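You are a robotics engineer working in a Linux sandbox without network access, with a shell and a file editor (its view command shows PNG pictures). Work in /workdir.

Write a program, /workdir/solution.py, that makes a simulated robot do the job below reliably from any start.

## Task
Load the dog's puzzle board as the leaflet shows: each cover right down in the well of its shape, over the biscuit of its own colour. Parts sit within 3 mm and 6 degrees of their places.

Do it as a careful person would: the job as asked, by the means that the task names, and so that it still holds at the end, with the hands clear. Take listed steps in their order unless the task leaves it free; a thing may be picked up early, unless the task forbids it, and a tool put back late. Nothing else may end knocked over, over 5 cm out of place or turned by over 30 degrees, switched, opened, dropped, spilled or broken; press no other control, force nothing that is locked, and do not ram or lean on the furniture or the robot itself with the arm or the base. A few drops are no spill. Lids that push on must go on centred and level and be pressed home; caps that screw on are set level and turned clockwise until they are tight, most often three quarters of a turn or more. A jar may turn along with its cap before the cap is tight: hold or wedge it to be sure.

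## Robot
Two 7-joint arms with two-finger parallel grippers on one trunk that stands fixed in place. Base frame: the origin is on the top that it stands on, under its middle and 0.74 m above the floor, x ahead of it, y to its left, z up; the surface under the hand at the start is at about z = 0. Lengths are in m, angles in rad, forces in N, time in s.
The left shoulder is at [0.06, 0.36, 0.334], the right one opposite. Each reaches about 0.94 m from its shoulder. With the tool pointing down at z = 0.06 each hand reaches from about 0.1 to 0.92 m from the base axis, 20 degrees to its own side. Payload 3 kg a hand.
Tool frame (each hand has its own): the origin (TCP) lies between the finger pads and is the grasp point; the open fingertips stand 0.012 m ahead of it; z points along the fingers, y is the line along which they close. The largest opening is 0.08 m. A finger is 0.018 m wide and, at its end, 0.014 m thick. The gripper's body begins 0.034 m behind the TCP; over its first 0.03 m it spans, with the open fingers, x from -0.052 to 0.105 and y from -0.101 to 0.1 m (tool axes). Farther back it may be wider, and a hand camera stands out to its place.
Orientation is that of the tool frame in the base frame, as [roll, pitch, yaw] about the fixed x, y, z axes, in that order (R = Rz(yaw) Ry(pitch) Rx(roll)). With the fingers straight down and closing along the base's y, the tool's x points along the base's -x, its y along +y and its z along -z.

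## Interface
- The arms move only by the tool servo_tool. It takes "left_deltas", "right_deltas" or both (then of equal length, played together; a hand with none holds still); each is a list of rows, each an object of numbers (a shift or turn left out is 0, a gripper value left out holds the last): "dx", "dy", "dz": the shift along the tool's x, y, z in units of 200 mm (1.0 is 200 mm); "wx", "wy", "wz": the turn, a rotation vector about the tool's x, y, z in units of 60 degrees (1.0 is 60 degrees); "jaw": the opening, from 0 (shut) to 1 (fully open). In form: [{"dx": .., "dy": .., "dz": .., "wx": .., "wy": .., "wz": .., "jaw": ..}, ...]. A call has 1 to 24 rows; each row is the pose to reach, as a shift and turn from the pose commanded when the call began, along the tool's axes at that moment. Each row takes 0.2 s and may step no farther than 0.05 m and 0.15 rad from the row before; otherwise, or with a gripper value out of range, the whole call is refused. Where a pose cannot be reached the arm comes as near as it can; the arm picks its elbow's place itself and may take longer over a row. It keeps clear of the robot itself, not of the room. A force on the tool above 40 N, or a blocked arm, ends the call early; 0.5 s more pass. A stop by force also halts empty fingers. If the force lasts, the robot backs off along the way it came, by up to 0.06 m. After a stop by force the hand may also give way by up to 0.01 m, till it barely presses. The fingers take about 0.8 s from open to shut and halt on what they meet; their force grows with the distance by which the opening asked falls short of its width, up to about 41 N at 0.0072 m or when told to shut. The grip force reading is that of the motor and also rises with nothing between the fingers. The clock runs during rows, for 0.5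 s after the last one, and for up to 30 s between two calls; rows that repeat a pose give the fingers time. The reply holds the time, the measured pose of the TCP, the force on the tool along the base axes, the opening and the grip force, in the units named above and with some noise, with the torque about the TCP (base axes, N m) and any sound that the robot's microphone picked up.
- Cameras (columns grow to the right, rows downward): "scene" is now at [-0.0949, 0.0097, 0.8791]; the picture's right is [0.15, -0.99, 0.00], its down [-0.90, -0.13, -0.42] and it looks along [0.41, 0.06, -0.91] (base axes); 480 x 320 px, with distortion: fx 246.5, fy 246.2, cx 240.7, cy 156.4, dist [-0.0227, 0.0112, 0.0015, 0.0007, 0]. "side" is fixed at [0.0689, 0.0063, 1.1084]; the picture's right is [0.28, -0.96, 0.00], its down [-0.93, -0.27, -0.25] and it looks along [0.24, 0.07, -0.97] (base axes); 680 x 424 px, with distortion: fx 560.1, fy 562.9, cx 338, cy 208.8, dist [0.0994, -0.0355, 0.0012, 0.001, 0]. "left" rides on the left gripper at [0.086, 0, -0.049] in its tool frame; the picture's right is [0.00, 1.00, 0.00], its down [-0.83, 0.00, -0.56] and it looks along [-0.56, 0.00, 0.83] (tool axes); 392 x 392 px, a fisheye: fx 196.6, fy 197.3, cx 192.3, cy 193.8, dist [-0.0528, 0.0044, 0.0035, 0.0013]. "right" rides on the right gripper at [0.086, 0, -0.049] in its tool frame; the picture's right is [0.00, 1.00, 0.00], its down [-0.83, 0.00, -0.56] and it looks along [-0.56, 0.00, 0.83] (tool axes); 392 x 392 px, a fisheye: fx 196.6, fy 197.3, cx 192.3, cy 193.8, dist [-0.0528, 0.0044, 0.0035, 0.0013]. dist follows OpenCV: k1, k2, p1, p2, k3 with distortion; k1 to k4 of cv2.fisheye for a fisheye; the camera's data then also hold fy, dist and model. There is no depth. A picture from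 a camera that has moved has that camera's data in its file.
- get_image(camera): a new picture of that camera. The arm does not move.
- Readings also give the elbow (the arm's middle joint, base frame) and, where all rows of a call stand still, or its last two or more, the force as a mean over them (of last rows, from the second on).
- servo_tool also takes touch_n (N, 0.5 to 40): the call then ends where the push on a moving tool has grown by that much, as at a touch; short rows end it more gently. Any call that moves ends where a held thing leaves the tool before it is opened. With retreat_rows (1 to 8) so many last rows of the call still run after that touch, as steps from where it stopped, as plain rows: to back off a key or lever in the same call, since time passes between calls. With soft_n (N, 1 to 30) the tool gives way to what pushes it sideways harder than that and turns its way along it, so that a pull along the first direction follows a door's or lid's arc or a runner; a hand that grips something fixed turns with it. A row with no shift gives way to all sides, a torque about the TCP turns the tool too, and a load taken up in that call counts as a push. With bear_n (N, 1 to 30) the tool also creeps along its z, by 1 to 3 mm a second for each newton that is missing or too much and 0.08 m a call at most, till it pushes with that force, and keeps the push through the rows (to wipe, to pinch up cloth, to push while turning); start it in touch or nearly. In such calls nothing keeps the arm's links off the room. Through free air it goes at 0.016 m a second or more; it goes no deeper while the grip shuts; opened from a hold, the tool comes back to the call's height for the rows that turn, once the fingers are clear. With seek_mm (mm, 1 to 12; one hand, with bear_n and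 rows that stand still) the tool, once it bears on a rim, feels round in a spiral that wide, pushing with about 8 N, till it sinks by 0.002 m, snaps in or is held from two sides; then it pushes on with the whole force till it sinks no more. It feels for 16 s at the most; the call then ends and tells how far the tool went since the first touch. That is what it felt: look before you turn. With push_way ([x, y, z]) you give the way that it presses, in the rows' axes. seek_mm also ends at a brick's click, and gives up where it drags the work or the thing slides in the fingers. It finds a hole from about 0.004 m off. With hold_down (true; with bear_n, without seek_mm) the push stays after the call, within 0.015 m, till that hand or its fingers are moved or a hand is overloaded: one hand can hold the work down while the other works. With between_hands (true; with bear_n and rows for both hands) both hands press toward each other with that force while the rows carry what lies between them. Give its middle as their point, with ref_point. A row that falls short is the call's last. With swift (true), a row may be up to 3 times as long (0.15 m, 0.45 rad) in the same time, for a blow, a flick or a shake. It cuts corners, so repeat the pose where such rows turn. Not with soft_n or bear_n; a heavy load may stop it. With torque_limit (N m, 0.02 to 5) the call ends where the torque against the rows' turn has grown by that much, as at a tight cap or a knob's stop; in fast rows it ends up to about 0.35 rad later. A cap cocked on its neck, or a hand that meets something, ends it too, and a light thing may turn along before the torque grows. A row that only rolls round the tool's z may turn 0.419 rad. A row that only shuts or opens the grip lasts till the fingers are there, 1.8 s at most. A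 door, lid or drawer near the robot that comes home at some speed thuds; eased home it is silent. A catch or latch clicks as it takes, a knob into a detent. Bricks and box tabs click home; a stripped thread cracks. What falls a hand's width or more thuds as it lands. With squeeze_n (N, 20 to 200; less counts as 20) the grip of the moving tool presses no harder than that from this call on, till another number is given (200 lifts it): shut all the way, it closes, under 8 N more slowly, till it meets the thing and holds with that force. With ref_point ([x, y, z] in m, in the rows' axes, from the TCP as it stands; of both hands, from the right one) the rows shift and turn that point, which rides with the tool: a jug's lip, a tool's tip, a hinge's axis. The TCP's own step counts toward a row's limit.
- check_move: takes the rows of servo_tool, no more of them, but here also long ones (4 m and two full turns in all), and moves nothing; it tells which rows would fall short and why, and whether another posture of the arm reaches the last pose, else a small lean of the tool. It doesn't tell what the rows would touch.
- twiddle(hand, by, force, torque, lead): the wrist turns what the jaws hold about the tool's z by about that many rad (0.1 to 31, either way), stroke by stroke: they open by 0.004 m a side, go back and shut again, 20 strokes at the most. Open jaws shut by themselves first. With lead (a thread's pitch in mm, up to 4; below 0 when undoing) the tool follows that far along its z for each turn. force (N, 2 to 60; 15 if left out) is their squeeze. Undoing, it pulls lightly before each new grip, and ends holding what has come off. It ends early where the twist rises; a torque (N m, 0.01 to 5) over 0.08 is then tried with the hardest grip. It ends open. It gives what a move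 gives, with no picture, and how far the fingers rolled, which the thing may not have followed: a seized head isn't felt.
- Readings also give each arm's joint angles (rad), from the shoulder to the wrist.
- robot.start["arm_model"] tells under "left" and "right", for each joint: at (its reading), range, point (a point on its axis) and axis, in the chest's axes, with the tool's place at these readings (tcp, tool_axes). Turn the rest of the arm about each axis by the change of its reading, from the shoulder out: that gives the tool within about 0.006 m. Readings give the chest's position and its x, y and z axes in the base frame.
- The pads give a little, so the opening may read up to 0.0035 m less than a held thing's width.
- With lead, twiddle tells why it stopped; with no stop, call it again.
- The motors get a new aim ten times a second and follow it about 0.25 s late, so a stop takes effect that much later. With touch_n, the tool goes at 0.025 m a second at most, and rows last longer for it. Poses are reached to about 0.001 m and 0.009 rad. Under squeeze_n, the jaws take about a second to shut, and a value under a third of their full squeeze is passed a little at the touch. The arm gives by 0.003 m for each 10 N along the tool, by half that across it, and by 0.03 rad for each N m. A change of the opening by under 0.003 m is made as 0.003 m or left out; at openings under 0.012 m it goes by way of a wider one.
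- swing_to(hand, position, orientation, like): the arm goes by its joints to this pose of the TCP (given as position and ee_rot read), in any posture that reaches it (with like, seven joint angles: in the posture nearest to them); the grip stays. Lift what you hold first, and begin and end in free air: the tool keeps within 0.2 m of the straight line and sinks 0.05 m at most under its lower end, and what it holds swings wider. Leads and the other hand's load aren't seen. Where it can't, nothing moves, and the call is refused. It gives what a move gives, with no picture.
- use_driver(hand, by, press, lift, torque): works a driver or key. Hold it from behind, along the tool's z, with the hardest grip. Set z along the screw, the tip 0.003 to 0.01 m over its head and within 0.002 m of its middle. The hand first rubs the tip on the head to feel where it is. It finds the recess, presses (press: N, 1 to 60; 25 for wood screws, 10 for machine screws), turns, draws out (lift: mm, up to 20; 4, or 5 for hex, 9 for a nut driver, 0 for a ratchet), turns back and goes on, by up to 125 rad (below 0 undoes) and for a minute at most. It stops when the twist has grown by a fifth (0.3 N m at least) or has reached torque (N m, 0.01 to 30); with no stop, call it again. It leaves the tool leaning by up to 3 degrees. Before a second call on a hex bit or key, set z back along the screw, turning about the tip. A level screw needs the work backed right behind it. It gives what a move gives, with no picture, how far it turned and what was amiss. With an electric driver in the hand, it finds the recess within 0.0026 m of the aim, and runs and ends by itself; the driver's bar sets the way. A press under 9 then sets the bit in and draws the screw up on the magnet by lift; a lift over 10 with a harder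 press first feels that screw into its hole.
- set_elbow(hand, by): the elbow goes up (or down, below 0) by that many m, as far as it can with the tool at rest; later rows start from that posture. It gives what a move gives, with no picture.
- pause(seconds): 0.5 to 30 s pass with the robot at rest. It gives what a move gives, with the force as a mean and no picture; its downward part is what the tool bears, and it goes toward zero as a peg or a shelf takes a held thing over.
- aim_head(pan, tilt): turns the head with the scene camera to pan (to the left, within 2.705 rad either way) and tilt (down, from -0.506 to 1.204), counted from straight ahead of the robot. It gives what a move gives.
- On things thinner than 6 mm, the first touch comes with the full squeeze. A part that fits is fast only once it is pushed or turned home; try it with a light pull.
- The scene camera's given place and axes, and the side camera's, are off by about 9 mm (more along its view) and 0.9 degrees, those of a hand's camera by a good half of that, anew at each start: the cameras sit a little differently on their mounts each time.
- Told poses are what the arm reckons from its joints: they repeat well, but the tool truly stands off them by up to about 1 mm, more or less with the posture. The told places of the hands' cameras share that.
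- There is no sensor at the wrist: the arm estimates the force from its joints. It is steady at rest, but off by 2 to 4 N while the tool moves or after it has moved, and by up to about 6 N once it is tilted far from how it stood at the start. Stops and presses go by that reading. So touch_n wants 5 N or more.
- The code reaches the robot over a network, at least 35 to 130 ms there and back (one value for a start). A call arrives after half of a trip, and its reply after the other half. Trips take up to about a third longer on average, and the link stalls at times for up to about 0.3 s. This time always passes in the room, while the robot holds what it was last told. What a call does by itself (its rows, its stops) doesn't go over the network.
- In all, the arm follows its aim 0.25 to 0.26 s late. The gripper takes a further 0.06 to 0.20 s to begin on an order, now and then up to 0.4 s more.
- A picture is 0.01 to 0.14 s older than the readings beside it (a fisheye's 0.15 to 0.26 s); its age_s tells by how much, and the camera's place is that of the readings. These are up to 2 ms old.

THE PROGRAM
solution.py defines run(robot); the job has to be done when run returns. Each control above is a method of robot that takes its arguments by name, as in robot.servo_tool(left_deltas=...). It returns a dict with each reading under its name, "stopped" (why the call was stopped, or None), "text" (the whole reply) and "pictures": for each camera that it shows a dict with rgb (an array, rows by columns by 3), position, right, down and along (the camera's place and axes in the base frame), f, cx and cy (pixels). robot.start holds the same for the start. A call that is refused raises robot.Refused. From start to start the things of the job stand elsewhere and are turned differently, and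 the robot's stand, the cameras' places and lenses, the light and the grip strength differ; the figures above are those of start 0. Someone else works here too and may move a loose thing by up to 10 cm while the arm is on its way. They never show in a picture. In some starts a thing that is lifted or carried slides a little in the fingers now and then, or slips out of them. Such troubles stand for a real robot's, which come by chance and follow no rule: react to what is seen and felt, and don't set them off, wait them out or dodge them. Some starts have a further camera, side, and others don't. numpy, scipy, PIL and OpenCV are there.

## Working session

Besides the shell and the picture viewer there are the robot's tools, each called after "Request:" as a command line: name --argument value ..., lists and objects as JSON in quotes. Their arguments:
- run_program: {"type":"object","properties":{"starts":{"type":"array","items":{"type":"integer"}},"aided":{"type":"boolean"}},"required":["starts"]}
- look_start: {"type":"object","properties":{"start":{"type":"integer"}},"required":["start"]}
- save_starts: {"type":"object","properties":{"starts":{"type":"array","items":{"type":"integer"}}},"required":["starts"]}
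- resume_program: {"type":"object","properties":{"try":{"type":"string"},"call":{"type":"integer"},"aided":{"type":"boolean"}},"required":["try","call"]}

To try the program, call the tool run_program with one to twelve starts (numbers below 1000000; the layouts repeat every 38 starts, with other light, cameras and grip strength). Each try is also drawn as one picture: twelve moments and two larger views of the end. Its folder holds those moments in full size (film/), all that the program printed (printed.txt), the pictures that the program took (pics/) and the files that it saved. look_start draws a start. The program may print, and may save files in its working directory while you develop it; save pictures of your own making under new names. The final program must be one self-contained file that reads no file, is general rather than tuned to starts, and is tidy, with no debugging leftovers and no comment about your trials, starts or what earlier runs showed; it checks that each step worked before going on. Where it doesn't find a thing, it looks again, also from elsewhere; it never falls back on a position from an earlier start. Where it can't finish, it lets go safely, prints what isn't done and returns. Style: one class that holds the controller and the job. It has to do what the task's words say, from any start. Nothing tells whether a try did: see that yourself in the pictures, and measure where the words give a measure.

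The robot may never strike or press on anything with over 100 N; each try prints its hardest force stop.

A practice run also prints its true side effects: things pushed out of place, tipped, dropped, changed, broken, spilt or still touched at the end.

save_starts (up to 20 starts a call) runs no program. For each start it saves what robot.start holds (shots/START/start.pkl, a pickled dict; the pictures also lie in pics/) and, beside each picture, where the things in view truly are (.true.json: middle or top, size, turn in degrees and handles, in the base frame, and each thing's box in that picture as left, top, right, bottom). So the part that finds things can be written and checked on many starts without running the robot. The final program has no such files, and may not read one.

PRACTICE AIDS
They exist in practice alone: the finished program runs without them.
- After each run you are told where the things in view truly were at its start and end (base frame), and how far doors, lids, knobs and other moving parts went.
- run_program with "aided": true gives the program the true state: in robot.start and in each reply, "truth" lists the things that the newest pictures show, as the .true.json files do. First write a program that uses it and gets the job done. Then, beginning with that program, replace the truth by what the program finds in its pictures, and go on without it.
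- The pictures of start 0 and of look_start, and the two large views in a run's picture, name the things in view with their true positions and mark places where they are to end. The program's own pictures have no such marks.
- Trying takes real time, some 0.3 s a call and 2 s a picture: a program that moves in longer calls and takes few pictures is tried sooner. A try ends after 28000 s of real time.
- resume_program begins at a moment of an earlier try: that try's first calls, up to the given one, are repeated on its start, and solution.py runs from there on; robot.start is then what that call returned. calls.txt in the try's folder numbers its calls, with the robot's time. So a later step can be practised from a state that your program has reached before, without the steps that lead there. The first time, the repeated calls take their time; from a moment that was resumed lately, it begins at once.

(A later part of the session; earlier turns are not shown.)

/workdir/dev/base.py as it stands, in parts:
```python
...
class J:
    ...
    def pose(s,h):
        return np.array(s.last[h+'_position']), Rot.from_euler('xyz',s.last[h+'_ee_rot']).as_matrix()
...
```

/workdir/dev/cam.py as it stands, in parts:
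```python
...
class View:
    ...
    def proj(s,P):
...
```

```bash
cd /workdir; cat dev/r2.py dev/r3.py dev/col.py; cat shots/0/pics/000_side.true.json | head -80; ls shots/0 shots/0/pics
```

```text
import sys; sys.path.insert(0,'dev')
from cam import *
import pickle
from scipy.optimize import least_squares
from scipy.ndimage import map_coordinates, gaussian_filter
L=pickle.load(open('runs/005_start0/log.pkl','rb'))
V=[View(o['pictures'][c]) for t,c,o,_ in L if t=='board']
def ring(n,r,a0,m=60):
    if n==0:
        a=np.arange(m)*2*np.pi/m; N=np.c_[np.cos(a),np.sin(a)]; return r*N,N
    P=[];NN=[]
    for i in range(n):
        a=a0+2*np.pi*i/n; nn=np.array([np.cos(a),np.sin(a)]); t=np.array([-nn[1],nn[0]])
        s=np.linspace(-.8,.8,m//n)*r*np.tan(np.pi/n)
        P.append(r*nn+s[:,None]*t); NN.append(np.tile(nn,(len(s),1)))
    return np.vstack(P),np.vstack(NN)
ns=[0,4,6,3,5]
# params: cam6, board x y yaw, top z, wells(5x4), pocket r, z, hx, hy
x0=np.r_[np.zeros(6),.37,.045,np.radians(-91),.026,
 [-.1,.05,.029,0, 0,.05,.027,0, .1,.05,.0275,0, -.06,-.06,.026,0, .06,-.05,.028,0], .021,.016,.16,.11]
def model(x):
    P=[];N=[];G=[]
    for i,n in enumerate(ns):
        cx,cy,r,a=x[10+4*i:14+4*i]
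        p,nn=ring(n,r,-np.pi/2+a); P.append(np.c_[p+[cx,cy],np.full(len(p),x[9])]); N.append(nn); G+= [i]*len(p)
        p,nn=ring(0,x[30],0,30); P.append(np.c_[p+[cx,cy],np.full(len(p),x[31])]); N.append(nn); G+= [5+i]*len(p)
    s=np.linspace(-.9,.9,30)
    for nn,p in [((1,0),np.c_[0*s+x[32],s*x[33]]),((-1,0),np.c_[0*s-x[32],s*x[33]]),((0,1),np.c_[s*x[32],0*s+x[33]]),((0,-1),np.c_[s*x[32],0*s-x[33]])]:
        P.append(np.c_[p,0*s+x[9]]); N.append(-np.tile(nn,(30,1))); G+=[10]*30
    P=np.vstack(P); N=np.vstack(N); N=np.c_[N,0*N[:,0]]
    R=Rz(x[8]); return P@R.T+[x[6],x[7],0],N@R.T,np.array(G)
def measure(v,P,N,G,w):
    g=gaussian_filter(v.rgb.astype(float).mean(2),0.5)
    uv=v.proj(P); T=np.cross([0,0,1],N); t=v.proj(P+1e-4*T)-uv; t/=np.linalg.norm(t,axis=1)[:,None]
    n=np.c_[t[:,1],-t[:,0]]; n*=np.sign(((v.proj(P+1e-4*N)-uv)*n).sum(1))[:,None]
    s=np.arange(-w,w+.01,.25)
    prof=0
    for o in (-1,0,1):
        q=uv[:,None]+s[None,:,None]*n[:,None]+o*t[:,None]
        prof=prof+map_coordinates(g,[q[...,1],q[...,0]],order=3,mode='nearest')/3
    d=np.gradient(prof,axis=1)*4
    k=d[:,1:-1].argmax(1)+1; i=np.arange(len(k)); a,b,c=d[i,k-1],d[i,k],d[i,k+1]
    off=s[k]+.25*np.clip((a-c)/(2*(a-2*b+c)-1e-9),-.5,.5)
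    rr=np.linalg.norm(uv-v.cc,axis=1)
    ok=(b>3)&(b>=a)&(b>=c)&(rr<185)&(uv[:,1]<250)
    far=((P-v.c)*N).sum(1)>0
    ok&=~((G>=5)&(G<10)&~far)
    return ok,uv+off[:,None]*n,n,far
x=x0.copy()
for it,w in enumerate([10,8,5,3,2,2,2,2]):
    P,N,G=model(x); M=[]
    for v in V: v.set(x[:6]); m=measure(v,P,N,G,w); 
    M=[measure(v,P,N,G,w) for v in V]
    if it<3: M=[(m[0]&((G<5)|(G==10)),)+m[1:] for m in M]
    free=list(range(9)) if it<3 else [i for i in range(34) if i not in (13,9)]
    def res(y):
        xx=x.copy(); xx[free]=y; P,N,G=model(xx); r=[]
        for v,(ok,q,n,far) in zip(V,M):
            v.set(xx[:6]); r.append(((v.proj(P[ok])-q[ok])*n[ok]).sum(1))
        return np.concatenate(r)
    o=least_squares(res,x[free],loss='cauchy',f_scale=max(.3,w/6),x_scale=.001); x[free]=o.x
    print(w,len(o.fun),np.median(abs(o.fun)))
np.set_printoptions(precision=2,suppress=True)
print('cam',x[:3]*1000,np.degrees(x[3:6]),'board',x[6:8]*1000,np.degrees(x[8]),x[9]*1000)
print(x[10:30].reshape(5,4)*[1000,1000,1000,57.3]); print(x[30:]*1000)
P,N,G=model(x)
for v,(ok,q,n,far) in zip(V,M):
    v.set(x[:6]); r=((v.proj(P)-q)*n).sum(1); print(np.median(abs(r[ok])).round(2),np.median(r[ok&far&(G<5)]).round(2),np.median(r[ok&~far&(G<5)]).round(2),np.median(r[ok&(G==10)]).round(2))
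np.save('dev/fixL0.npy',x[:6])
# per view free pose
fx=[x[:6].copy() for v in V]
for it in range(4):
    P,N,G=model(x); M=[]
    for v,f in zip(V,fx): v.set(f); M.append(measure(v,P,N,G,2))
    free=[i for i in range(10,32) if i not in (13,)]
    def res(y):
        xx=x.copy(); xx[free]=y[:len(free)]; P,N,G=model(xx); r=[]
        for j,(v,(ok,q,n,far)) in enumerate(zip(V,M)):
            f=y[len(free)+6*j:][:6]
            v.set(f); r.append(((v.proj(P[ok])-q[ok])*n[ok]).sum(1)); r.append((f-x[:6])/[.002,.002,.002,.005,.005,.005])
        return np.concatenate(r)
    o=least_squares(res,np.r_[x[free],np.concatenate(fx)],loss='cauchy',f_scale=.3,x_scale=.001); x[free]=o.x[:len(free)]; fx=list(o.x[len(free):].reshape(-1,6))
    print(np.median(abs(o.fun)))
print(x[10:30].reshape(5,4)*[1000,1000,1000,57.3]); print(x[30:]*1000)
for v,f in zip(V,fx): print(v.R0@(f[:3]-x[:3])*1000,v.R0@(f[3:]-x[3:6])*1000,v.p['age_s'])
import sys; sys.path.insert(0,'dev')
src=open('dev/r2.py').read()
head=src[:src.index("x=x0.copy()")]
exec(head)
np.set_printoptions(precision=2,suppress=True)
L=pickle.load(open('runs/008_start21/log.pkl','rb'))
fixes={}
for hand in ['left','right']:
    V=[View(o['pictures'][c]) for t,c,o,_ in L if t=='board' and c==hand]
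    x=x0.copy(); x[6:9]=.435,.05,-np.pi/2; x[10:30]=[-.102,.05,.029,0, 0,.05,.027,0, .102,.05,.028,0, -.06,-.062,.026,0, .06,-.052,.028,0]
    for it,w in enumerate([12,8,5,3,2,2,2,2]):
        P,N,G=model(x)
        for v in V: v.set(x[:6])
        M=[measure(v,P,N,G,w) for v in V]
        if it<3: M=[(m[0]&((G<5)|(G==10)),)+m[1:] for m in M]
        free=list(range(9)) if it<4 else [i for i in range(32) if i not in (13,9,14,15,17)]
        def res(y):
            xx=x.copy(); xx[free]=y; P,N,G=model(xx); r=[]
            for v,(ok,q,n,far) in zip(V,M):
                v.set(xx[:6]); r.append(((v.proj(P[ok])-q[ok])*n[ok]).sum(1))
            return np.concatenate(r)
        o=least_squares(res,x[free],loss='cauchy',f_scale=max(.3,w/6),x_scale=.001); x[free]=o.x
    print(hand,np.median(abs(o.fun)),'cam',x[:3]*1000,np.degrees(x[3:6]),'board',x[6:8]*1000,np.degrees(x[8]))
    print(x[10:30].reshape(5,4)*[1000,1000,1000,57.3]); print(x[30:]*1000)
    fixes[hand]=x[:6].copy()
pickle.dump(fixes,open('dev/fix21.pkl','wb'))
out=[]
for i in [6,9,12,19,22,25,33,40]:
    t,c,o,last=L[i]; v=View(o['pictures'][c],fixes[c])
    p=np.array(last[c+'_position']); 
    u=np.round(v.proj(p+[0,0,-0.02])).astype(int)
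    im=v.rgb[u[1]-75:u[1]+75,u[0]-75:u[0]+75][::-1,::-1,::-1]
    out.append(cv2.resize((255*(im/255.)**.75).astype(np.uint8),None,fx=3,fy=3,interpolation=cv2.INTER_CUBIC))
cv2.imwrite('v/a.png',np.vstack([np.hstack(out[:4]),np.hstack(out[4:])]))
import sys; sys.path.insert(0,'dev')
from cam import *
from truth import *
import pickle
# triangle convention check
L=pickle.load(open('runs/008_start21/log.pkl','rb')); fx=pickle.load(open('dev/fix21.pkl','rb'))
out=[]
T=layout(21)
for i,k in [(20,'yellow'),(10,'white'),(7,'black')]:
    v=View(L[i][2]['pictures'][L[i][1]],fx[L[i][1]]); t=T[(k,'cover')]
    X,Y=np.meshgrid(np.arange(-.07,.07,.0004),np.arange(.07,-.07,-.0004))
    im=v.sample(np.stack([X,Y,0*X+.024],-1)@Rz(t[3]).T+[t[0],t[1],0])[...,::-1].copy()
    cv2.drawMarker(im,(175,175),(255,255,0)); out.append(im)
cv2.imwrite('v/b.png',np.hstack(out))
rows=[]
for s in range(38):
    d=pickle.load(open(f'shots/{s}/start.pkl','rb')); T=layout(s)
    if len(T)<14: print(s,len(T))
    for c,p in d['pictures'].items():
        v=View(p)
        boxes={t['name']+str(t['centre']):t for t in json.load(open(f'shots/{s}/pics/000_{c}.true.json'))['things']}
        X,Y=np.meshgrid(np.arange(.1,.5,.01),np.arange(-.5,.5,.01)); px=v.sample(np.stack([X,Y,0*X],-1)).reshape(-1,3).astype(float)
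        px=px[(px[:,0]>1.6*px[:,2])&(px[:,0]>40)&(px[:,1]>px[:,2]*1.2)]
        if len(px)<50: continue
        w=np.median(px,0); rows.append((s,c,'wood',*w,*w))
        if c not in('side',): continue
        for k,t in T.items():
            if not isinstance(k,tuple): continue
            u=np.round(v.proj(np.r_[t[:2],0.015 if k[1]=='biscuit' else .03])).astype(int)
            if not(15<u[0]<v.rgb.shape[1]-15 and 15<u[1]<v.rgb.shape[0]-15): continue
            rows.append((s,c,k,*v.rgb[u[1],u[0]],*w))
W=np.array([r[3:6] for r in rows if r[2]=='wood'])
for c in ['scene','side','left','right']:
    W=np.array([r[3:6] for r in rows if r[2]=='wood' and r[1]==c]); F=np.c_[np.log(W[:,0]/W[:,1]),np.log(W[:,1]/W[:,2]),W[:,1]]
    print(c,np.percentile(F,[0,10,50,90,100],axis=0).round(2).T.tolist())
{"time_s": 0.0, "things": [{"name": "puzzle board", "centre": [0.37, 0.045, 0.013], "size": [0.32, 0.22, 0.026], "yaw": -91.0, "tilt": 0, "foot_top_z": [0.0, 0.026], "box": [278, 125, 463, 274]}, {"name": "bone biscuit", "centre": [0.234, -0.22, 0.008], "size": [0.036, 0.018, 0.015], "yaw": 64.0, "tilt": 0, "foot_top_z": [0.0, 0.015], "box": [475, 292, 496, 311]}, {"name": "round cover", "centre": [0.353, 0.289, 0.028], "size": [0.057, 0.057, 0.055], "yaw": 146.0, "tilt": 0, "foot_top_z": [0.0, 0.055], "box": [239, 159, 269, 189]}, {"name": "bone biscuit", "centre": [0.255, 0.26, 0.008], "size": [0.036, 0.018, 0.015], "yaw": 162.0, "tilt": 0, "foot_top_z": [0.0, 0.015], "box": [244, 214, 261, 233]}, {"name": "square cover", "centre": [0.405, -0.177, 0.028], "size": [0.052, 0.052, 0.055], "yaw": -111.0, "tilt": 0, "foot_top_z": [0.0, 0.055], "box": [463, 192, 503, 230]}, {"name": "bone biscuit", "centre": [0.181, -0.384, 0.008], "size": [0.036, 0.018, 0.015], "yaw": 25.0, "tilt":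 0, "foot_top_z": [0.0, 0.015], "box": [559, 345, 575, 366]}, {"name": "six-sided cover", "centre": [0.399, 0.394, 0.028], "size": [0.062, 0.054, 0.055], "yaw": -67.0, "tilt": 0, "foot_top_z": [0.0, 0.055], "box": [196, 124, 229, 155]}, {"name": "bone biscuit", "centre": [0.278, -0.166, 0.008], "size": [0.036, 0.018, 0.015], "yaw": 104.0, "tilt": 0, "foot_top_z": [0.0, 0.015], "box": [452, 266, 472, 277]}, {"name": "three-sided cover", "centre": [0.405, -0.317, 0.028], "size": [0.087, 0.075, 0.055], "yaw": 139.0, "tilt": 0, "foot_top_z": [0.0, 0.055], "box": [522, 202, 568, 247]}, {"name": "bone biscuit", "centre": [0.245, 0.406, 0.008], "size": [0.036, 0.018, 0.015], "yaw": 69.0, "tilt": 0, "foot_top_z": [0.0, 0.015], "box": [173, 200, 192, 217]}, {"name": "five-sided cover", "centre": [0.369, 0.506, 0.028], "size": [0.063, 0.06, 0.055], "yaw": 59.0, "tilt": 0, "foot_top_z": [0.0, 0.055], "box": [141, 121, 175, 154]}, {"name": "leaflet", "centre": [0.628, 0.079, 0.133], "size": [0.42, 0.193, 0.265], "yaw": -83.0, "tilt": 0, "foot_top_z": [0.0, 0.265], "box": [283, -8, 483, 138]}, {"name": "dog toys carton", "centre": [0.615, 0.5, 0.045], "size": [0.33, 0.2, 0.09], "yaw": -93.0, "tilt": 0, "foot_top_z": [0.0, 0.09], "box": [93, -10, 283, 103]}, {"name": "dog leads carton", "centre": [0.62, -0.39, 0.045], "size": [0.33, 0.2, 0.09], "yaw": -88.0, "tilt": 0, "foot_top_z": [0.0, 0.09], "box": [518, 62, 691, 177]}]}shots/0:
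pics
start.pkl

shots/0/pics:
000_left.json
000_left.png
000_left.true.json
000_right.json
000_right.png
000_right.true.json
000_scene.json
000_scene.png
000_scene.true.json
000_side.json
000_side.png
000_side.true.json
```

View /workdir/start0/pics/000_scene.png

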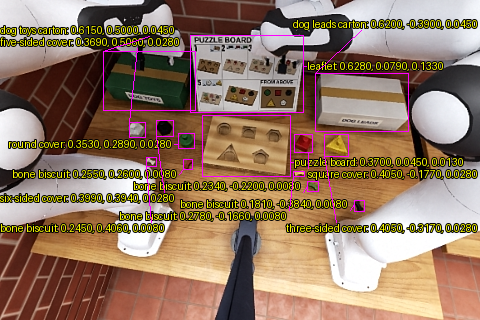

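```bash
cd /workdir; cat runs/009_start21/printed.txt | cut -c1-200; ls runs/009_start21 runs/009_start21/pics; python -c "
import pickle
d=pickle.load(open('shots/0/start.pkl','rb'))
for k,v in d.items():
    if k not in ('pictures','text'): print(k,v)
"
```

```text
 right [ 0.45 -0.36  0.35] err [1.  0.1 0.2] [ 2. -0. -2.] None [-0.8, 0.5, -0.7] 0.0802 2.7
 left [0.45 0.36 0.35] err [-0.2 -0.4  0.4] [-4. -2.  0.] None [1.9, -0.1, -0.2] 0.0802 4.1
swing right [ 0.48 -0.36  0.6 ] err [ 0.2 -0.2 -0.1] [ 2. -0. -1.] None [0.4, -0.6, 0.0] 0.0802 6.8
   q [0.035, -0.353, -0.028, 1.749, -0.009, 1.745, 0.009] [0.0281, -0.3631, 0.6589]
swing left [0.48 0.36 0.6 ] err [ 0.   0.2 -0.1] [-0. -0.  1.] None [1.5, 0.7, -1.0] 0.0802 8.8
   q [0.037, -0.354, -0.028, 1.749, -0.01, 1.745, 0.009] [0.028, 0.3629, 0.6593]
swing left [0.35 0.   0.15] err [-0.1 -0.7  0. ] [ 4. -2.  0.] None [0.8, -0.4, 0.1] 0.0802 12.5
   q [0.831, 0.073, 0.063, 2.524, -0.016, 0.545, 0.906] [0.127, 0.2791, 0.6429]
[ 0.33 -0.02  0.02] [ 0.   -0.02  0.02] t: row 2 (row 2: the arm would meet the robot's body; short by 0.143 m and 0.0 rad; no clear posture reaches the last pose fr
[ 0.33 -0.1   0.02] [ 0.   -0.1   0.02] t: row 2 (row 2: the arm would meet the robot's body; short by 0.071 m and 0.0 rad; no clear posture reaches the last pose fr
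[ 0.33 -0.02  0.12] [ 0.   -0.02  0.12] t: row 2 (row 2: the arm would meet the robot's body; short by 0.108 m and 0.0 rad; no clear posture reaches the last pose fr
[ 0.36 -0.3   0.02] [ 0.06 -0.36  0.02] t: row 2 (row 2: the arm would meet the robot's body; short by 0.213 m and 0.0 rad; no clear posture reaches the last pose fr
[ 0.26 -0.1   0.02] [ 0.06 -0.36  0.02] t: row 2 (row 2: the arm would meet the robot's body; short by 0.182 m and 0.0 rad; no clear posture reaches the last pose fr
[ 0.33 -0.02  0.02] [ 0.   -0.02  0.02] t: row 2 (row 2: the arm would meet the robot's body; short by 0.141 m and 0.0 rad; no clear posture reaches the last pose fr
[ 0.33 -0.1   0.02] [ 0.   -0.1   0.02] t: row 2 (row 2: the arm would meet the robot's body; short by 0.118 m and 0.0 rad; another posture of the arm reaches the la
[ 0.33 -0.02  0.12] [ 0.   -0.02  0.12] t: row 2 (row 2: the arm would meet the robot's body; short by 0.106 m and 0.0 rad; no clear posture reaches the last pose fr
[ 0.36 -0.3   0.02] [ 0.06 -0.36  0.02] t: row 2 (row 2: the arm would meet the robot's body; short by 0.186 m and 0.0 rad; no clear posture reaches the last pose fr
[ 0.26 -0.1   0.02] [ 0.06 -0.36  0.02] t: row 2 (row 2: the arm would meet the robot's body; short by 0.215 m and 0.0 rad; no clear posture reaches the last pose fr
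[ 0.33 -0.02  0.02] [ 0.   -0.02  0.02] t: row 2 (row 2: the arm would meet the robot's body; short by 0.146 m and 0.0 rad; no clear posture reaches the last pose fr
[ 0.33 -0.1   0.02] [ 0.   -0.1   0.02] t: row 2 (row 2: the arm would meet the robot's body; short by 0.208 m and 0.0 rad; another posture of the arm reaches the la
[ 0.33 -0.02  0.12] [ 0.   -0.02  0.12] t: row 2 (row 2: joint 1, 7 at its end ; short by 0.189 m and 0.0 rad; no clear posture reaches the last pose from here)
[ 0.36 -0.3   0.02] [ 0.06 -0.36  0.02] t: row 1, 2 (row 1: the arm would meet the robot's body; short by 0.031 m and 0.157 rad; no clear posture reaches the last po
[ 0.26 -0.1   0.02] [ 0.06 -0.36  0.02] t: row 2 (row 2: the arm would meet the robot's body; short by 0.291 m and 0.0 rad; no clear posture reaches the last pose fr
[ 0.33 -0.02  0.02] [ 0.   -0.02  0.02] t: row 1, 2 (row 1: the arm would meet the robot's body; short by 0.02 m and 0.367 rad; no clear posture reaches the last pos
[ 0.33 -0.1   0.02] [ 0.   -0.1   0.02] t: row 1, 2 (row 1: the arm would meet the robot's body; short by 0.036 m and 0.524 rad; another posture of the arm reaches t
[ 0.33 -0.02  0.12] [ 0.   -0.02  0.12] t: row 1, 2 (row 1: the arm would meet the robot's body; short by 0.007 m and 0.436 rad; no clear posture reaches the last po
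[ 0.36 -0.3   0.02] [ 0.06 -0.36  0.02] t: row 1, 2 (row 1: the arm would meet the robot's body; short by 0.111 m and 0.803 rad; no clear posture reaches the last po
[ 0.26 -0.1   0.02] [ 0.06 -0.36  0.02] t: row 1, 2 (row 1: the arm would meet the robot's body; short by 0.047 m and 0.593 rad; no clear posture reaches the last po
[ 0.33 -0.02  0.02] [ 0.   -0.02  0.02] t: row 2 (row 2: the arm would meet the robot's body; short by 0.084 m and 0.0 rad; no clear posture reaches the last pose fr
[ 0.33 -0.1   0.02] [ 0.   -0.1   0.02] t: row 2 (row 2: the arm would meet the robot's body; short by 0.116 m and 0.0 rad; no clear posture reaches the last pose fr
[ 0.33 -0.02  0.12] [ 0.   -0.02  0.12] t: row 2 (row 2: the arm would meet the robot's body; short by 0.031 m and 0.0 rad; no clear posture reaches the last pose fr
[ 0.36 -0.3   0.02] [ 0.06 -0.36  0.02] t: row 2 (row 2: the arm would meet the robot's body; short by 0.184 m and 0.0 rad; no clear posture reaches the last pose fr
[ 0.26 -0.1   0.02] [ 0.06 -0.36  0.02] t: row 2 (row 2: the arm would meet the robot's body; short by 0.206 m and 0.0 rad; no clear posture reaches the last pose fr
[ 0.33 -0.02  0.02] [ 0.   -0.02  0.02] t: row 2 (row 2: the arm would meet the robot's body; short by 0.134 m and 0.0 rad; no clear posture reaches the last pose fr
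[ 0.33 -0.1   0.02] [ 0.   -0.1   0.02] t: row 2 (row 2: the arm would meet the robot's body; short by 0.047 m and 0.0 rad; no clear posture reaches the last pose fr
[ 0.33 -0.02  0.12] [ 0.   -0.02  0.12] t: row 2 (row 2: the arm would meet the robot's body; short by 0.105 m and 0.0 rad; no clear posture reaches the last pose fr
[ 0.36 -0.3   0.02] [ 0.06 -0.36  0.02] t: row 2 (row 2: the arm would meet the robot's body; short by 0.205 m and 0.0 rad; no clear posture reaches the last pose fr
[ 0.26 -0.1   0.02] [ 0.06 -0.36  0.02] t: row 2 (row 2: the arm would meet the robot's body; short by 0.155 m and 0.0 rad; no clear posture reaches the last pose fr
[ 0.33 -0.02  0.02] [ 0.   -0.02  0.02] t: row 2 (row 2: the arm would meet the robot's body; short by 0.084 m and 0.0 rad; no clear posture reaches the last pose fr
[ 0.33 -0.1   0.02] [ 0.   -0.1   0.02] t: row 2 (row 2: the arm would meet the robot's body; short by 0.043 m and 0.0 rad; no clear posture reaches the last pose fr
[ 0.33 -0.02  0.12] [ 0.   -0.02  0.12] t: row 2 (row 2: the arm would meet the robot's body; short by 0.062 m and 0.0 rad; no clear posture reaches the last pose fr
[ 0.36 -0.3   0.02] [ 0.06 -0.36  0.02] t: row 2 (row 2: the arm would meet the robot's body; short by 0.175 m and 0.0 rad; no clear posture reaches the last pose fr
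[ 0.26 -0.1   0.02] [ 0.06 -0.36  0.02] t: row 2 (row 2: the arm would meet the robot's body; short by 0.16 m and 0.0 rad; no clear posture reaches the last pose fro
[ 0.33 -0.02  0.02] [ 0.   -0.02  0.02] t: row 2 (row 2: the arm would meet the robot's body; short by 0.056 m and 0.0 rad; no clear posture reaches the last pose fr
[ 0.33 -0.1   0.02] [ 0.   -0.1   0.02] t: row 2 (row 2: the arm would meet the robot's body; short by 0.035 m and 0.0 rad; no clear posture reaches the last pose fr
[ 0.33 -0.02  0.12] [ 0.   -0.02  0.12] t: row 2 (row 2: the arm would meet the robot's body; short by 0.024 m and 0.0 rad; no clear posture reaches the last pose fr
[ 0.36 -0.3   0.02] [ 0.06 -0.36  0.02] t: row 1, 2 (row 1: the arm is stretched; short by 0.008 m and 0.017 rad; no clear posture reaches the last pose from here)
[ 0.26 -0.1   0.02] [ 0.06 -0.36  0.02] t: row 2 (row 2: the arm would meet the robot's body; short by 0.145 m and 0.0 rad; no clear posture reaches the last pose fr
[ 0.33 -0.02  0.02] [ 0.   -0.02  0.02] t: row 2 (row 2: the arm would meet the robot's body; short by 0.071 m and 0.0 rad; no clear posture reaches the last pose fr
[ 0.33 -0.1   0.02] [ 0.   -0.1   0.02] 
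[ 0.33 -0.02  0.12] [ 0.   -0.02  0.12] t: row 2 (row 2: the arm would meet the robot's body; short by 0.049 m and 0.0 rad; no clear posture reaches the last pose fr
[ 0.36 -0.3   0.02] [ 0.06 -0.36  0.02] t: row 1, 2 (row 1: the arm is stretched; short by 0.008 m and 0.017 rad; no clear posture reaches the last pose from here)
[ 0.26 -0.1   0.02] [ 0.06 -0.36  0.02] t: row 2 (row 2: the arm would meet the robot's body; short by 0.206 m and 0.0 rad; no clear posture reaches the last pose fr
[ 0.33 -0.02  0.02] [ 0.   -0.02  0.02] t: row 2 (row 2: the arm would meet the robot's body; short by 0.091 m and 0.0 rad; no clear posture reaches the last pose fr
[ 0.33 -0.1   0.02] [ 0.   -0.1   0.02] t: row 2 (row 2: the arm would meet the robot's body; short by 0.094 m and 0.0 rad; no clear posture reaches the last pose fr
[ 0.33 -0.02  0.12] [ 0.   -0.02  0.12] t: row 2 (row 2: the arm would meet the robot's body; short by 0.056 m and 0.0 rad; no clear posture reaches the last pose fr
[ 0.36 -0.3   0.02] [ 0.06 -0.36  0.02] t: row 2 (row 2: the arm would meet the robot's body; short by 0.167 m and 0.0 rad; no clear posture reaches the last pose fr
[ 0.26 -0.1   0.02] [ 0.06 -0.36  0.02] t: row 2 (row 2: the arm would meet the robot's body; short by 0.176 m and 0.0 rad; no clear posture reaches the last pose fr
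 left [0.25 0.1  0.15] err [-0.2  0.7 -0.5] [-4.  2. -1.] None [1.5, -0.2, -1.0] 0.0802 16.3
 left [0.2  0.   0.15] err [ 0.5 -0.3  0.3] [3. 0. 0.] None [1.1, -1.1, -1.2] 0.0802 19.6
runs/009_start21:
calls.txt
film
film.png
log.pkl
pics
printed.txt
solution.py

runs/009_start21/pics:
000_left.json
000_left.png
000_right.json
000_right.png
000_scene.json
000_scene.png
000_side.json
000_side.png
007_scene.json
007_scene.png
008_left.json
008_left.png
009_right.json
009_right.png
065_left.json
065_left.png
066_scene.json
066_scene.png
067_right.json
067_right.png
stopped None
t 0.0
left_position [0.4669, 0.3515, 0.321]
left_ee_rot [-3.141, 0.0, 3.141]
left_contact_force [0.0, 0.0, 0.0]
left_moment [0.0, 0.0, 0.0]
left_opening 0.0801
left_grip_force 0.0
left_joint angles [0.002, -0.417, 0.019, 2.531, 0.009, 1.026, 0.014]
left_elbow [0.0081, 0.359, 0.656]
right_position [0.5435, -0.0404, 0.2838]
right_ee_rot [3.142, 0.0, -3.141]
right_contact_force [0.0, 0.0, 0.0]
right_moment [0.0, 0.0, 0.0]
right_opening 0.0801
right_grip_force 0.1
right_joint angles [0.496, 0.143, 0.091, 2.018, -0.016, 0.983, 0.595]
right_elbow [0.1669, -0.293, 0.6351]
chest position [0.0001, 0.0001, 0.3341]
chest axes [[1.0, 0.0, 0.0], [0.0, 1.0, 0.0], [0.0, 0.0, 1.0]]
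head pan, tilt [0.147, 1.138]
arm_model {'left': {'at': [0.00122, -0.41661, 0.01902, 2.53125, 0.0089, 1.02695, 0.01379], 'range': [[-2.86234, 2.86234], [-1.72788, 1.72788], [-2.86234, 2.86234], [0.10472, 3.03687], [-2.86234, 2.86234], [-0.57596, 3.12414], [-3.64774, 2.07694]], 'point': [[0.06, 0.36, 0.0], [0.06, 0.36, 0.0], [-0.0679, 0.3602, 0.289], [0.0076, 0.3585, 0.3224], [0.3788, 0.3526, 0.1942], [0.3788, 0.3526, 0.1942], [0.4668, 0.3514, 0.0872]], 'axis': [[0.0, 0.0, -1.0], [0.0012, 1.0, 0.0], [0.4046, -0.0005, -0.9145], [0.0186, 0.9998, 0.0077], [-0.8556, 0.0119, 0.5176], [0.014, 0.9999, 0.0001], [0.0001, -0.0001, 1.0]], 'slides': [False, False, False, False, False, False, False], 'tcp': [0.4668, 0.3514, -0.0128], 'tool_axes': [[-1.0, 0.0002, 0.0001], [0.0002, 1.0, 0.0001], [-0.0001, 0.0001, -1.0]]}, 'right': {'at': [0.49585, 0.14224, 0.09128, 2.01725, -0.01571, 0.98297, 0.59533], 'range': [[-2.86234, 2.86234], [-1.72788, 1.72788], [-2.86234, 2.86234], [0.10472, 3.03687], [-2.86234, 2.86234], [-0.57596, 3.12414], [-3.64774, 2.07694]], 'point': [[0.06, -0.36, 0.0], [0.06, -0.36, 0.0], [0.0994, -0.3387, 0.3128], [0.1674, -0.2934, 0.3012], [0.4706, -0.0898, 0.1568], [0.4706, -0.0898, 0.1568], [0.5435, -0.0405, 0.0498]], 'axis': [[0.0, 0.0, 1.0], [-0.4758, 0.8796, 0.0], [0.1247, 0.0675, 0.9899], [-0.5531, 0.833, 0.0129], [0.6891, 0.4662, -0.5547], [-0.5604, 0.8282, -0.0001], [-0.0002, -0.0003, -1.0]], 'slides': [False, False, False, False, False, False, False], 'tcp': [0.5435, -0.0405, -0.0502], 'tool_axes': [[-1.0, 0.0005, 0.0002], [0.0005, 1.0, -0.0003], [-0.0002, -0.0003, -1.0]]}}
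```

```bash
cd /workdir; python -c "
import cv2,numpy as np
a=[cv2.imread('runs/009_start21/pics/'+n) for n in ['007_scene.png','066_scene.png','008_left.png','009_right.png','065_left.png','067_right.png']]
t=np.hstack([cv2.resize(x,(784,523)) for x in a[:2]]); b=np.hstack(a[2:])
cv2.imwrite('v/a.png',np.vstack([t,b]))
"
```

```text
(no output)
```

View /workdir/v/a.png

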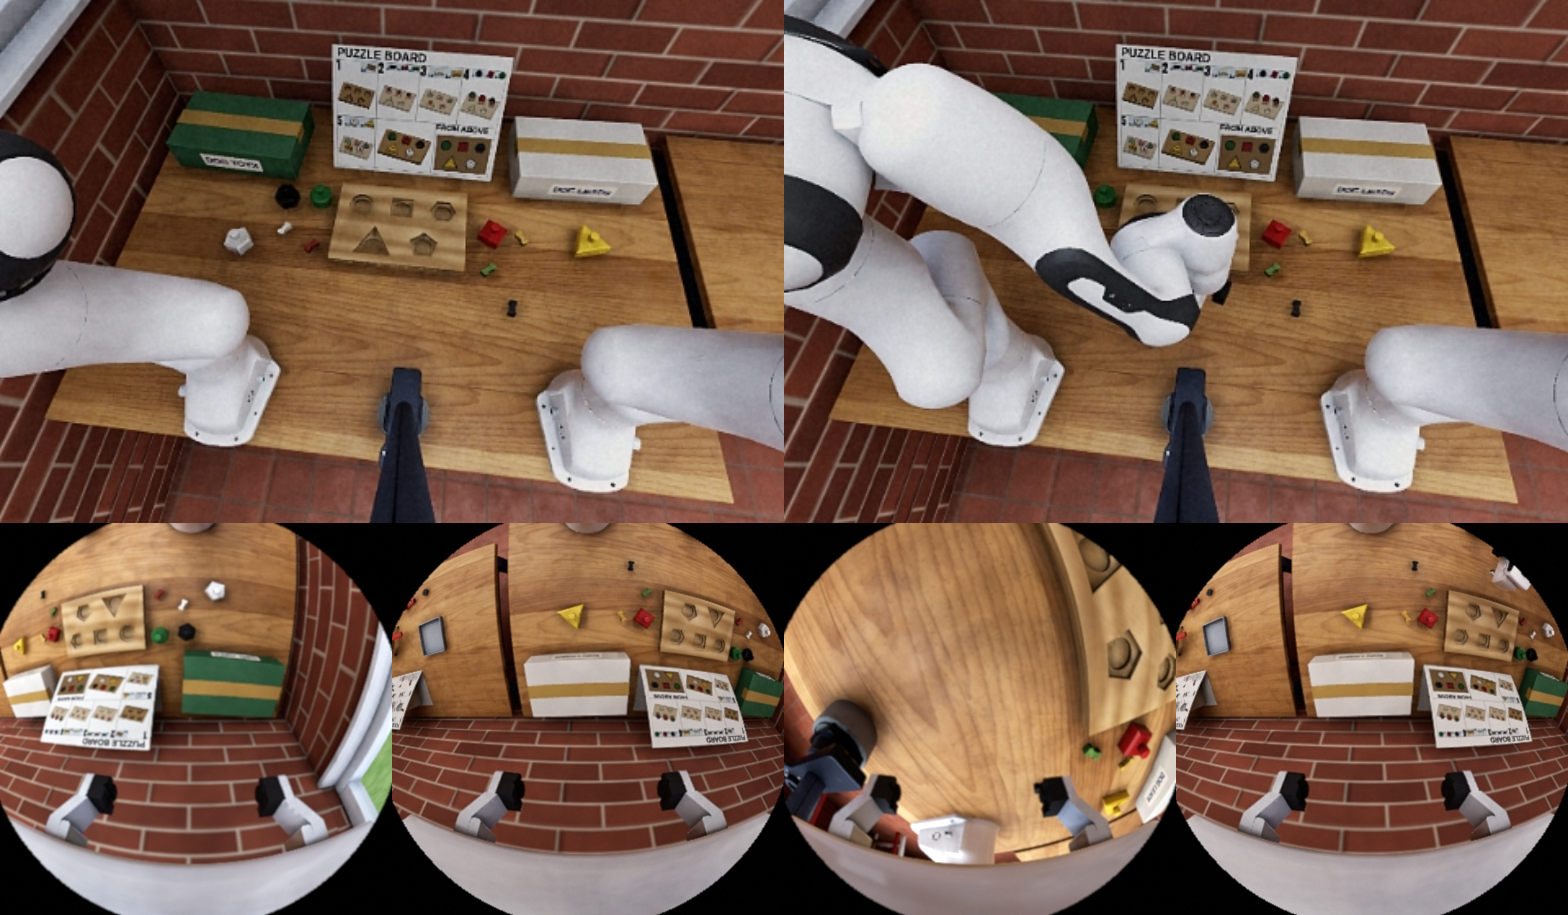

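```bash
mkdir -p /workdir/src; cd /workdir; cat > src/a_geom.py <<'EOF'
"""Load the dog's puzzle board: five biscuits into their pockets, then five covers over them."""
from itertools import product
from types import SimpleNamespace

import cv2
import numpy as np
from scipy.ndimage import gaussian_filter, map_coordinates
from scipy.optimize import least_squares
from scipy.spatial.transform import Rotation

HANDS = ("left", "right")
UP = np.array([0.0, 0.0, 1.0])
DOWN = np.diag([-1.0, 1.0, -1.0])


# ---------------------------------------------------------------- geometry

def turn(axis, angle):
    """Rotation matrices about axis 0, 1 or 2, one for each angle."""
    angle = np.asarray(angle, float)
    a, b = (axis + 1) % 3, (axis + 2) % 3
    out = np.zeros(angle.shape + (3, 3))
    out[..., axis, axis] = 1
    out[..., a, a] = out[..., b, b] = np.cos(angle)
    out[..., b, a] = np.sin(angle)
    out[..., a, b] = -out[..., b, a]
    return out


def frame(position=(0, 0, 0), rotation=np.eye(3)):
    """Homogeneous transforms from positions and rotation matrices."""
    position = np.asarray(position, float)
    out = np.zeros(np.broadcast_shapes(position.shape[:-1], rotation.shape[:-2]) + (4, 4))
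    out[..., :3, :3], out[..., :3, 3], out[..., 3, 3] = rotation, position, 1
    return out


def flat(x, y, yaw, z=0.0):
    """The frame of something that stands level."""
    return frame((x, y, z), turn(2, yaw))


def nudge(step):
    """The transform of a small shift and rotation vector."""
    return frame(step[:3], cv2.Rodrigues(np.array(step[3:6], float))[0])


def raised(pose, by):
    return frame(UP * by) @ pose


def apply(pose, points):
    return points @ np.swapaxes(pose[..., :3, :3], -1, -2) + pose[..., None, :3, 3]


def heading(pose):
    return np.arctan2(pose[1, 0], pose[0, 0])


def tilt(pose):
    return np.arccos(np.clip(pose[2, 2], -1, 1))


def wrap(angle, period=2 * np.pi):
    return (angle + period / 2) % period - period / 2


def unit(vectors):
    return vectors / (np.linalg.norm(vectors, axis=-1, keepdims=True) + 1e-12)


EOF
cat > src/b_arm.py <<'EOF'
# ---------------------------------------------------------------- the arms

# Each joint: the axis it turns about, and the way from it to the next joint.
JOINTS = ((2, (0, 0, 0)), (1, (0, 0, 0)), (2, (0.0825, 0, 0.316)), (1, (-0.0825, 0, 0.384)),
          (2, (0, 0, 0)), (1, (-0.088, 0, 0)), (2, (0, 0, 0.207)))
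SENSE = {"left": np.array([-1, 1, -1, 1, -1, 1, -1]), "right": np.ones(7)}
PARKED = np.array([0, -0.35, 0, 1.75, 0, np.pi - 1.4, 0])

# Balls that enclose the links: link, middle (mm, from the link's far end) and radius (mm).
LINK_BALLS = np.array([
    (0, 0, 0, -170, 62), (0, 0, -10, -110, 64), (0, 0, -40, -50, 64), (0, 0, -70, 0, 62),
    (1, 0, 70, 0, 62), (1, 0, 40, 50, 64), (1, 0, 10, 110, 64), (1, 0, 0, 165, 62),
    (2, -82, 0, -100, 62), (2, -45, 30, -50, 60), (2, 0, 55, 0, 58),
    (3, 82, -55, -384, 58), (3, 45, -30, -334, 60), (3, 0, 0, -284, 62),
    (4, 0, 0, -225, 60), (4, 0, 40, -175, 52), (4, 0, 75, -120, 42), (4, 0, 85, -65, 42), (4, 0, 75, 0, 56),
    (5, 88, 0, 0, 56), (5, 44, 0, 0, 54), (5, 0, 0, -38, 50), (5, 0, 0, 15, 50),
    (6, 0, 0, -140, 48), (6, -42, 42, -128, 32)], float)
GRIPPER_BALLS = np.array(
    [(0, y, -50, 19) for y in range(-87, 88, 14)] + [(0, y, -82, 32) for y in range(-75, 76, 25)]
    + [(-40, 0, -58, 21), (-40, 0, -76, 21), (93, 0, -66, 24), (65, 0, -82, 20), (40, 0, -95, 20)], float)
FINGER_BALLS = np.array([(x, y, z, r) for x in (-3, 3) for y, z, r in
                         ((7, 5, 7.5), (8, -4, 8.5), (11, -15, 11), (13, -27, 14))], float)


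def link_frames(shoulder, angles):
    """The frames of the seven links at their far ends; the last is the tool's."""
    rotation, position, out = np.eye(3), shoulder, []
    for index, (axis, way) in enumerate(JOINTS):
        rotation = rotation @ turn(axis, angles[..., index])
        position = position + rotation @ np.array(way, float)
        out.append(frame(position, rotation))
    return np.stack(out, -3)


def link_balls(links):
    owners = links[..., LINK_BALLS[:, 0].astype(int), :3, :]
    return (owners[..., :3] @ LINK_BALLS[:, 1:4, None])[..., 0] / 1000 + owners[..., 3]


def hand_balls(opening):
    """Middles and radii of the balls round the gripper and its fingers, in the tool frame."""
    finger = FINGER_BALLS + (0, 500 * opening, 0, 0)
    return np.vstack([GRIPPER_BALLS, finger, finger * (1, -1, 1, 1)]) / 1000


EOF
cat > dev/ld.py <<'EOF'
import glob,sys,pickle
sys.path.insert(0,'/workdir/dev')
exec(''.join(open(f).read() for f in sorted(glob.glob('/workdir/src/*.py'))))
np.set_printoptions(precision=3,suppress=True,linewidth=160)
EOF
cat > dev/ov.py <<'EOF'
exec(open('/workdir/dev/ld.py').read())
from cam import View
L,probes=pickle.load(open('runs/009_start21/log.pkl','rb'))
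out=[]
for i in (0,4,5):
    tag,c,o,last=L[i]; v=View(o['pictures'][c]); k=1.7 if c=='scene' else 4
    im=cv2.resize(v.rgb[...,::-1],None,fx=k,fy=k,interpolation=cv2.INTER_CUBIC)
    for h in HANDS:
        S=np.array([.06,.36 if h=='left' else -.36,.334]); q=np.array(last[h+'_joint angles'])*SENSE[h]
        F=link_frames(S,q); print(h,F[-1,:3,3]-last[h+'_position'],F[2,:3,3]-last[h+'_elbow'])
        B=np.c_[link_balls(F),LINK_BALLS[:,4]/1000]; H=hand_balls(.08); B=np.vstack([B,np.c_[apply(F[-1],H[:,:3]),H[:,3]]])
        for b in B:
            d=unit(b[:3]-v.c)
            if d@v.R[:,2]<0.3 or (c==h): continue
            e=unit(np.cross(d,[1,0.3,0.1])); f=np.cross(d,e); a=np.linspace(0,6.28,24)[:,None]
            uv=(v.proj(b[:3]+b[3]*(np.cos(a)*e+np.sin(a)*f))+.5)*k
            cv2.polylines(im,[uv.astype(np.int32)],True,(255,0,0),1)
    out.append(im)
out[2]=out[2][:544,-816:]
cv2.imwrite('v/a.png',np.hstack(out[:2]))
EOF
python dev/ov.py
```

```text
left [0. 0. 0.] [ 0.     0.001 -0.   ]
right [-0.    -0.001  0.   ] [ 0. -0.  0.]
left [ 0. -0.  0.] [-0. -0.  0.]
right [-0.    -0.001  0.   ] [ 0. -0.  0.]
left [ 0. -0.  0.] [-0. -0.  0.]
right [-0.    -0.001  0.   ] [ 0. -0.  0.]
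```

View /workdir/v/a.png

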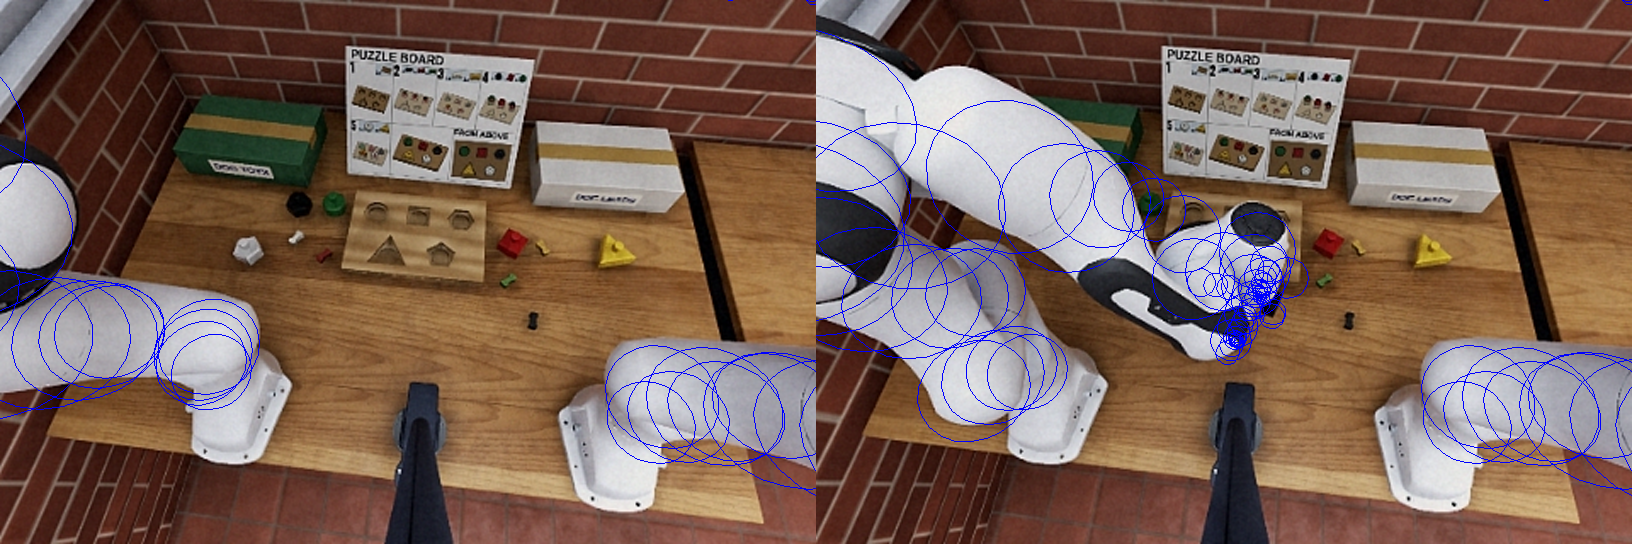

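```bash
cd /workdir; cat > dev/ov.py <<'EOF'
exec(open('/workdir/dev/ld.py').read())
from cam import View
def draw(p,last,k,c):
    v=View(p)
    im=cv2.resize(v.rgb[...,::-1],None,fx=k,fy=k,interpolation=cv2.INTER_CUBIC)
    for h in HANDS:
        S=np.array([.06,.36 if h=='left' else -.36,.334]); q=np.array(last[h+'_joint angles'])*SENSE[h]
        F=link_frames(S,q)
        B=np.c_[link_balls(F),LINK_BALLS[:,4]/1000]; H=hand_balls(.08); B=np.vstack([B,np.c_[apply(F[-1],H[:,:3]),H[:,3]]])
        for b in B[:25]:
            d=unit(b[:3]-v.c)
            if d@v.R[:,2]<0.3 or (c==h): continue
            e=unit(np.cross(d,[1,0.3,0.1])); f=np.cross(d,e); a=np.linspace(0,6.28,24)[:,None]
            uv=(v.proj(b[:3]+b[3]*(np.cos(a)*e+np.sin(a)*f))+.5)*k
            cv2.polylines(im,[uv.astype(np.int32)],True,(255,0,0),1)
    return im
out=[]
for s in (0,5):
    d=pickle.load(open(f'shots/{s}/start.pkl','rb'))
    out.append(np.hstack([draw(d['pictures']['side'],d,1,'side'),cv2.resize(draw(d['pictures']['scene'],d,1.5,'scene'),(636,424))]))
cv2.imwrite('v/a.png',np.vstack(out))
EOF
python dev/ov.py
```

```text
(no output)
```

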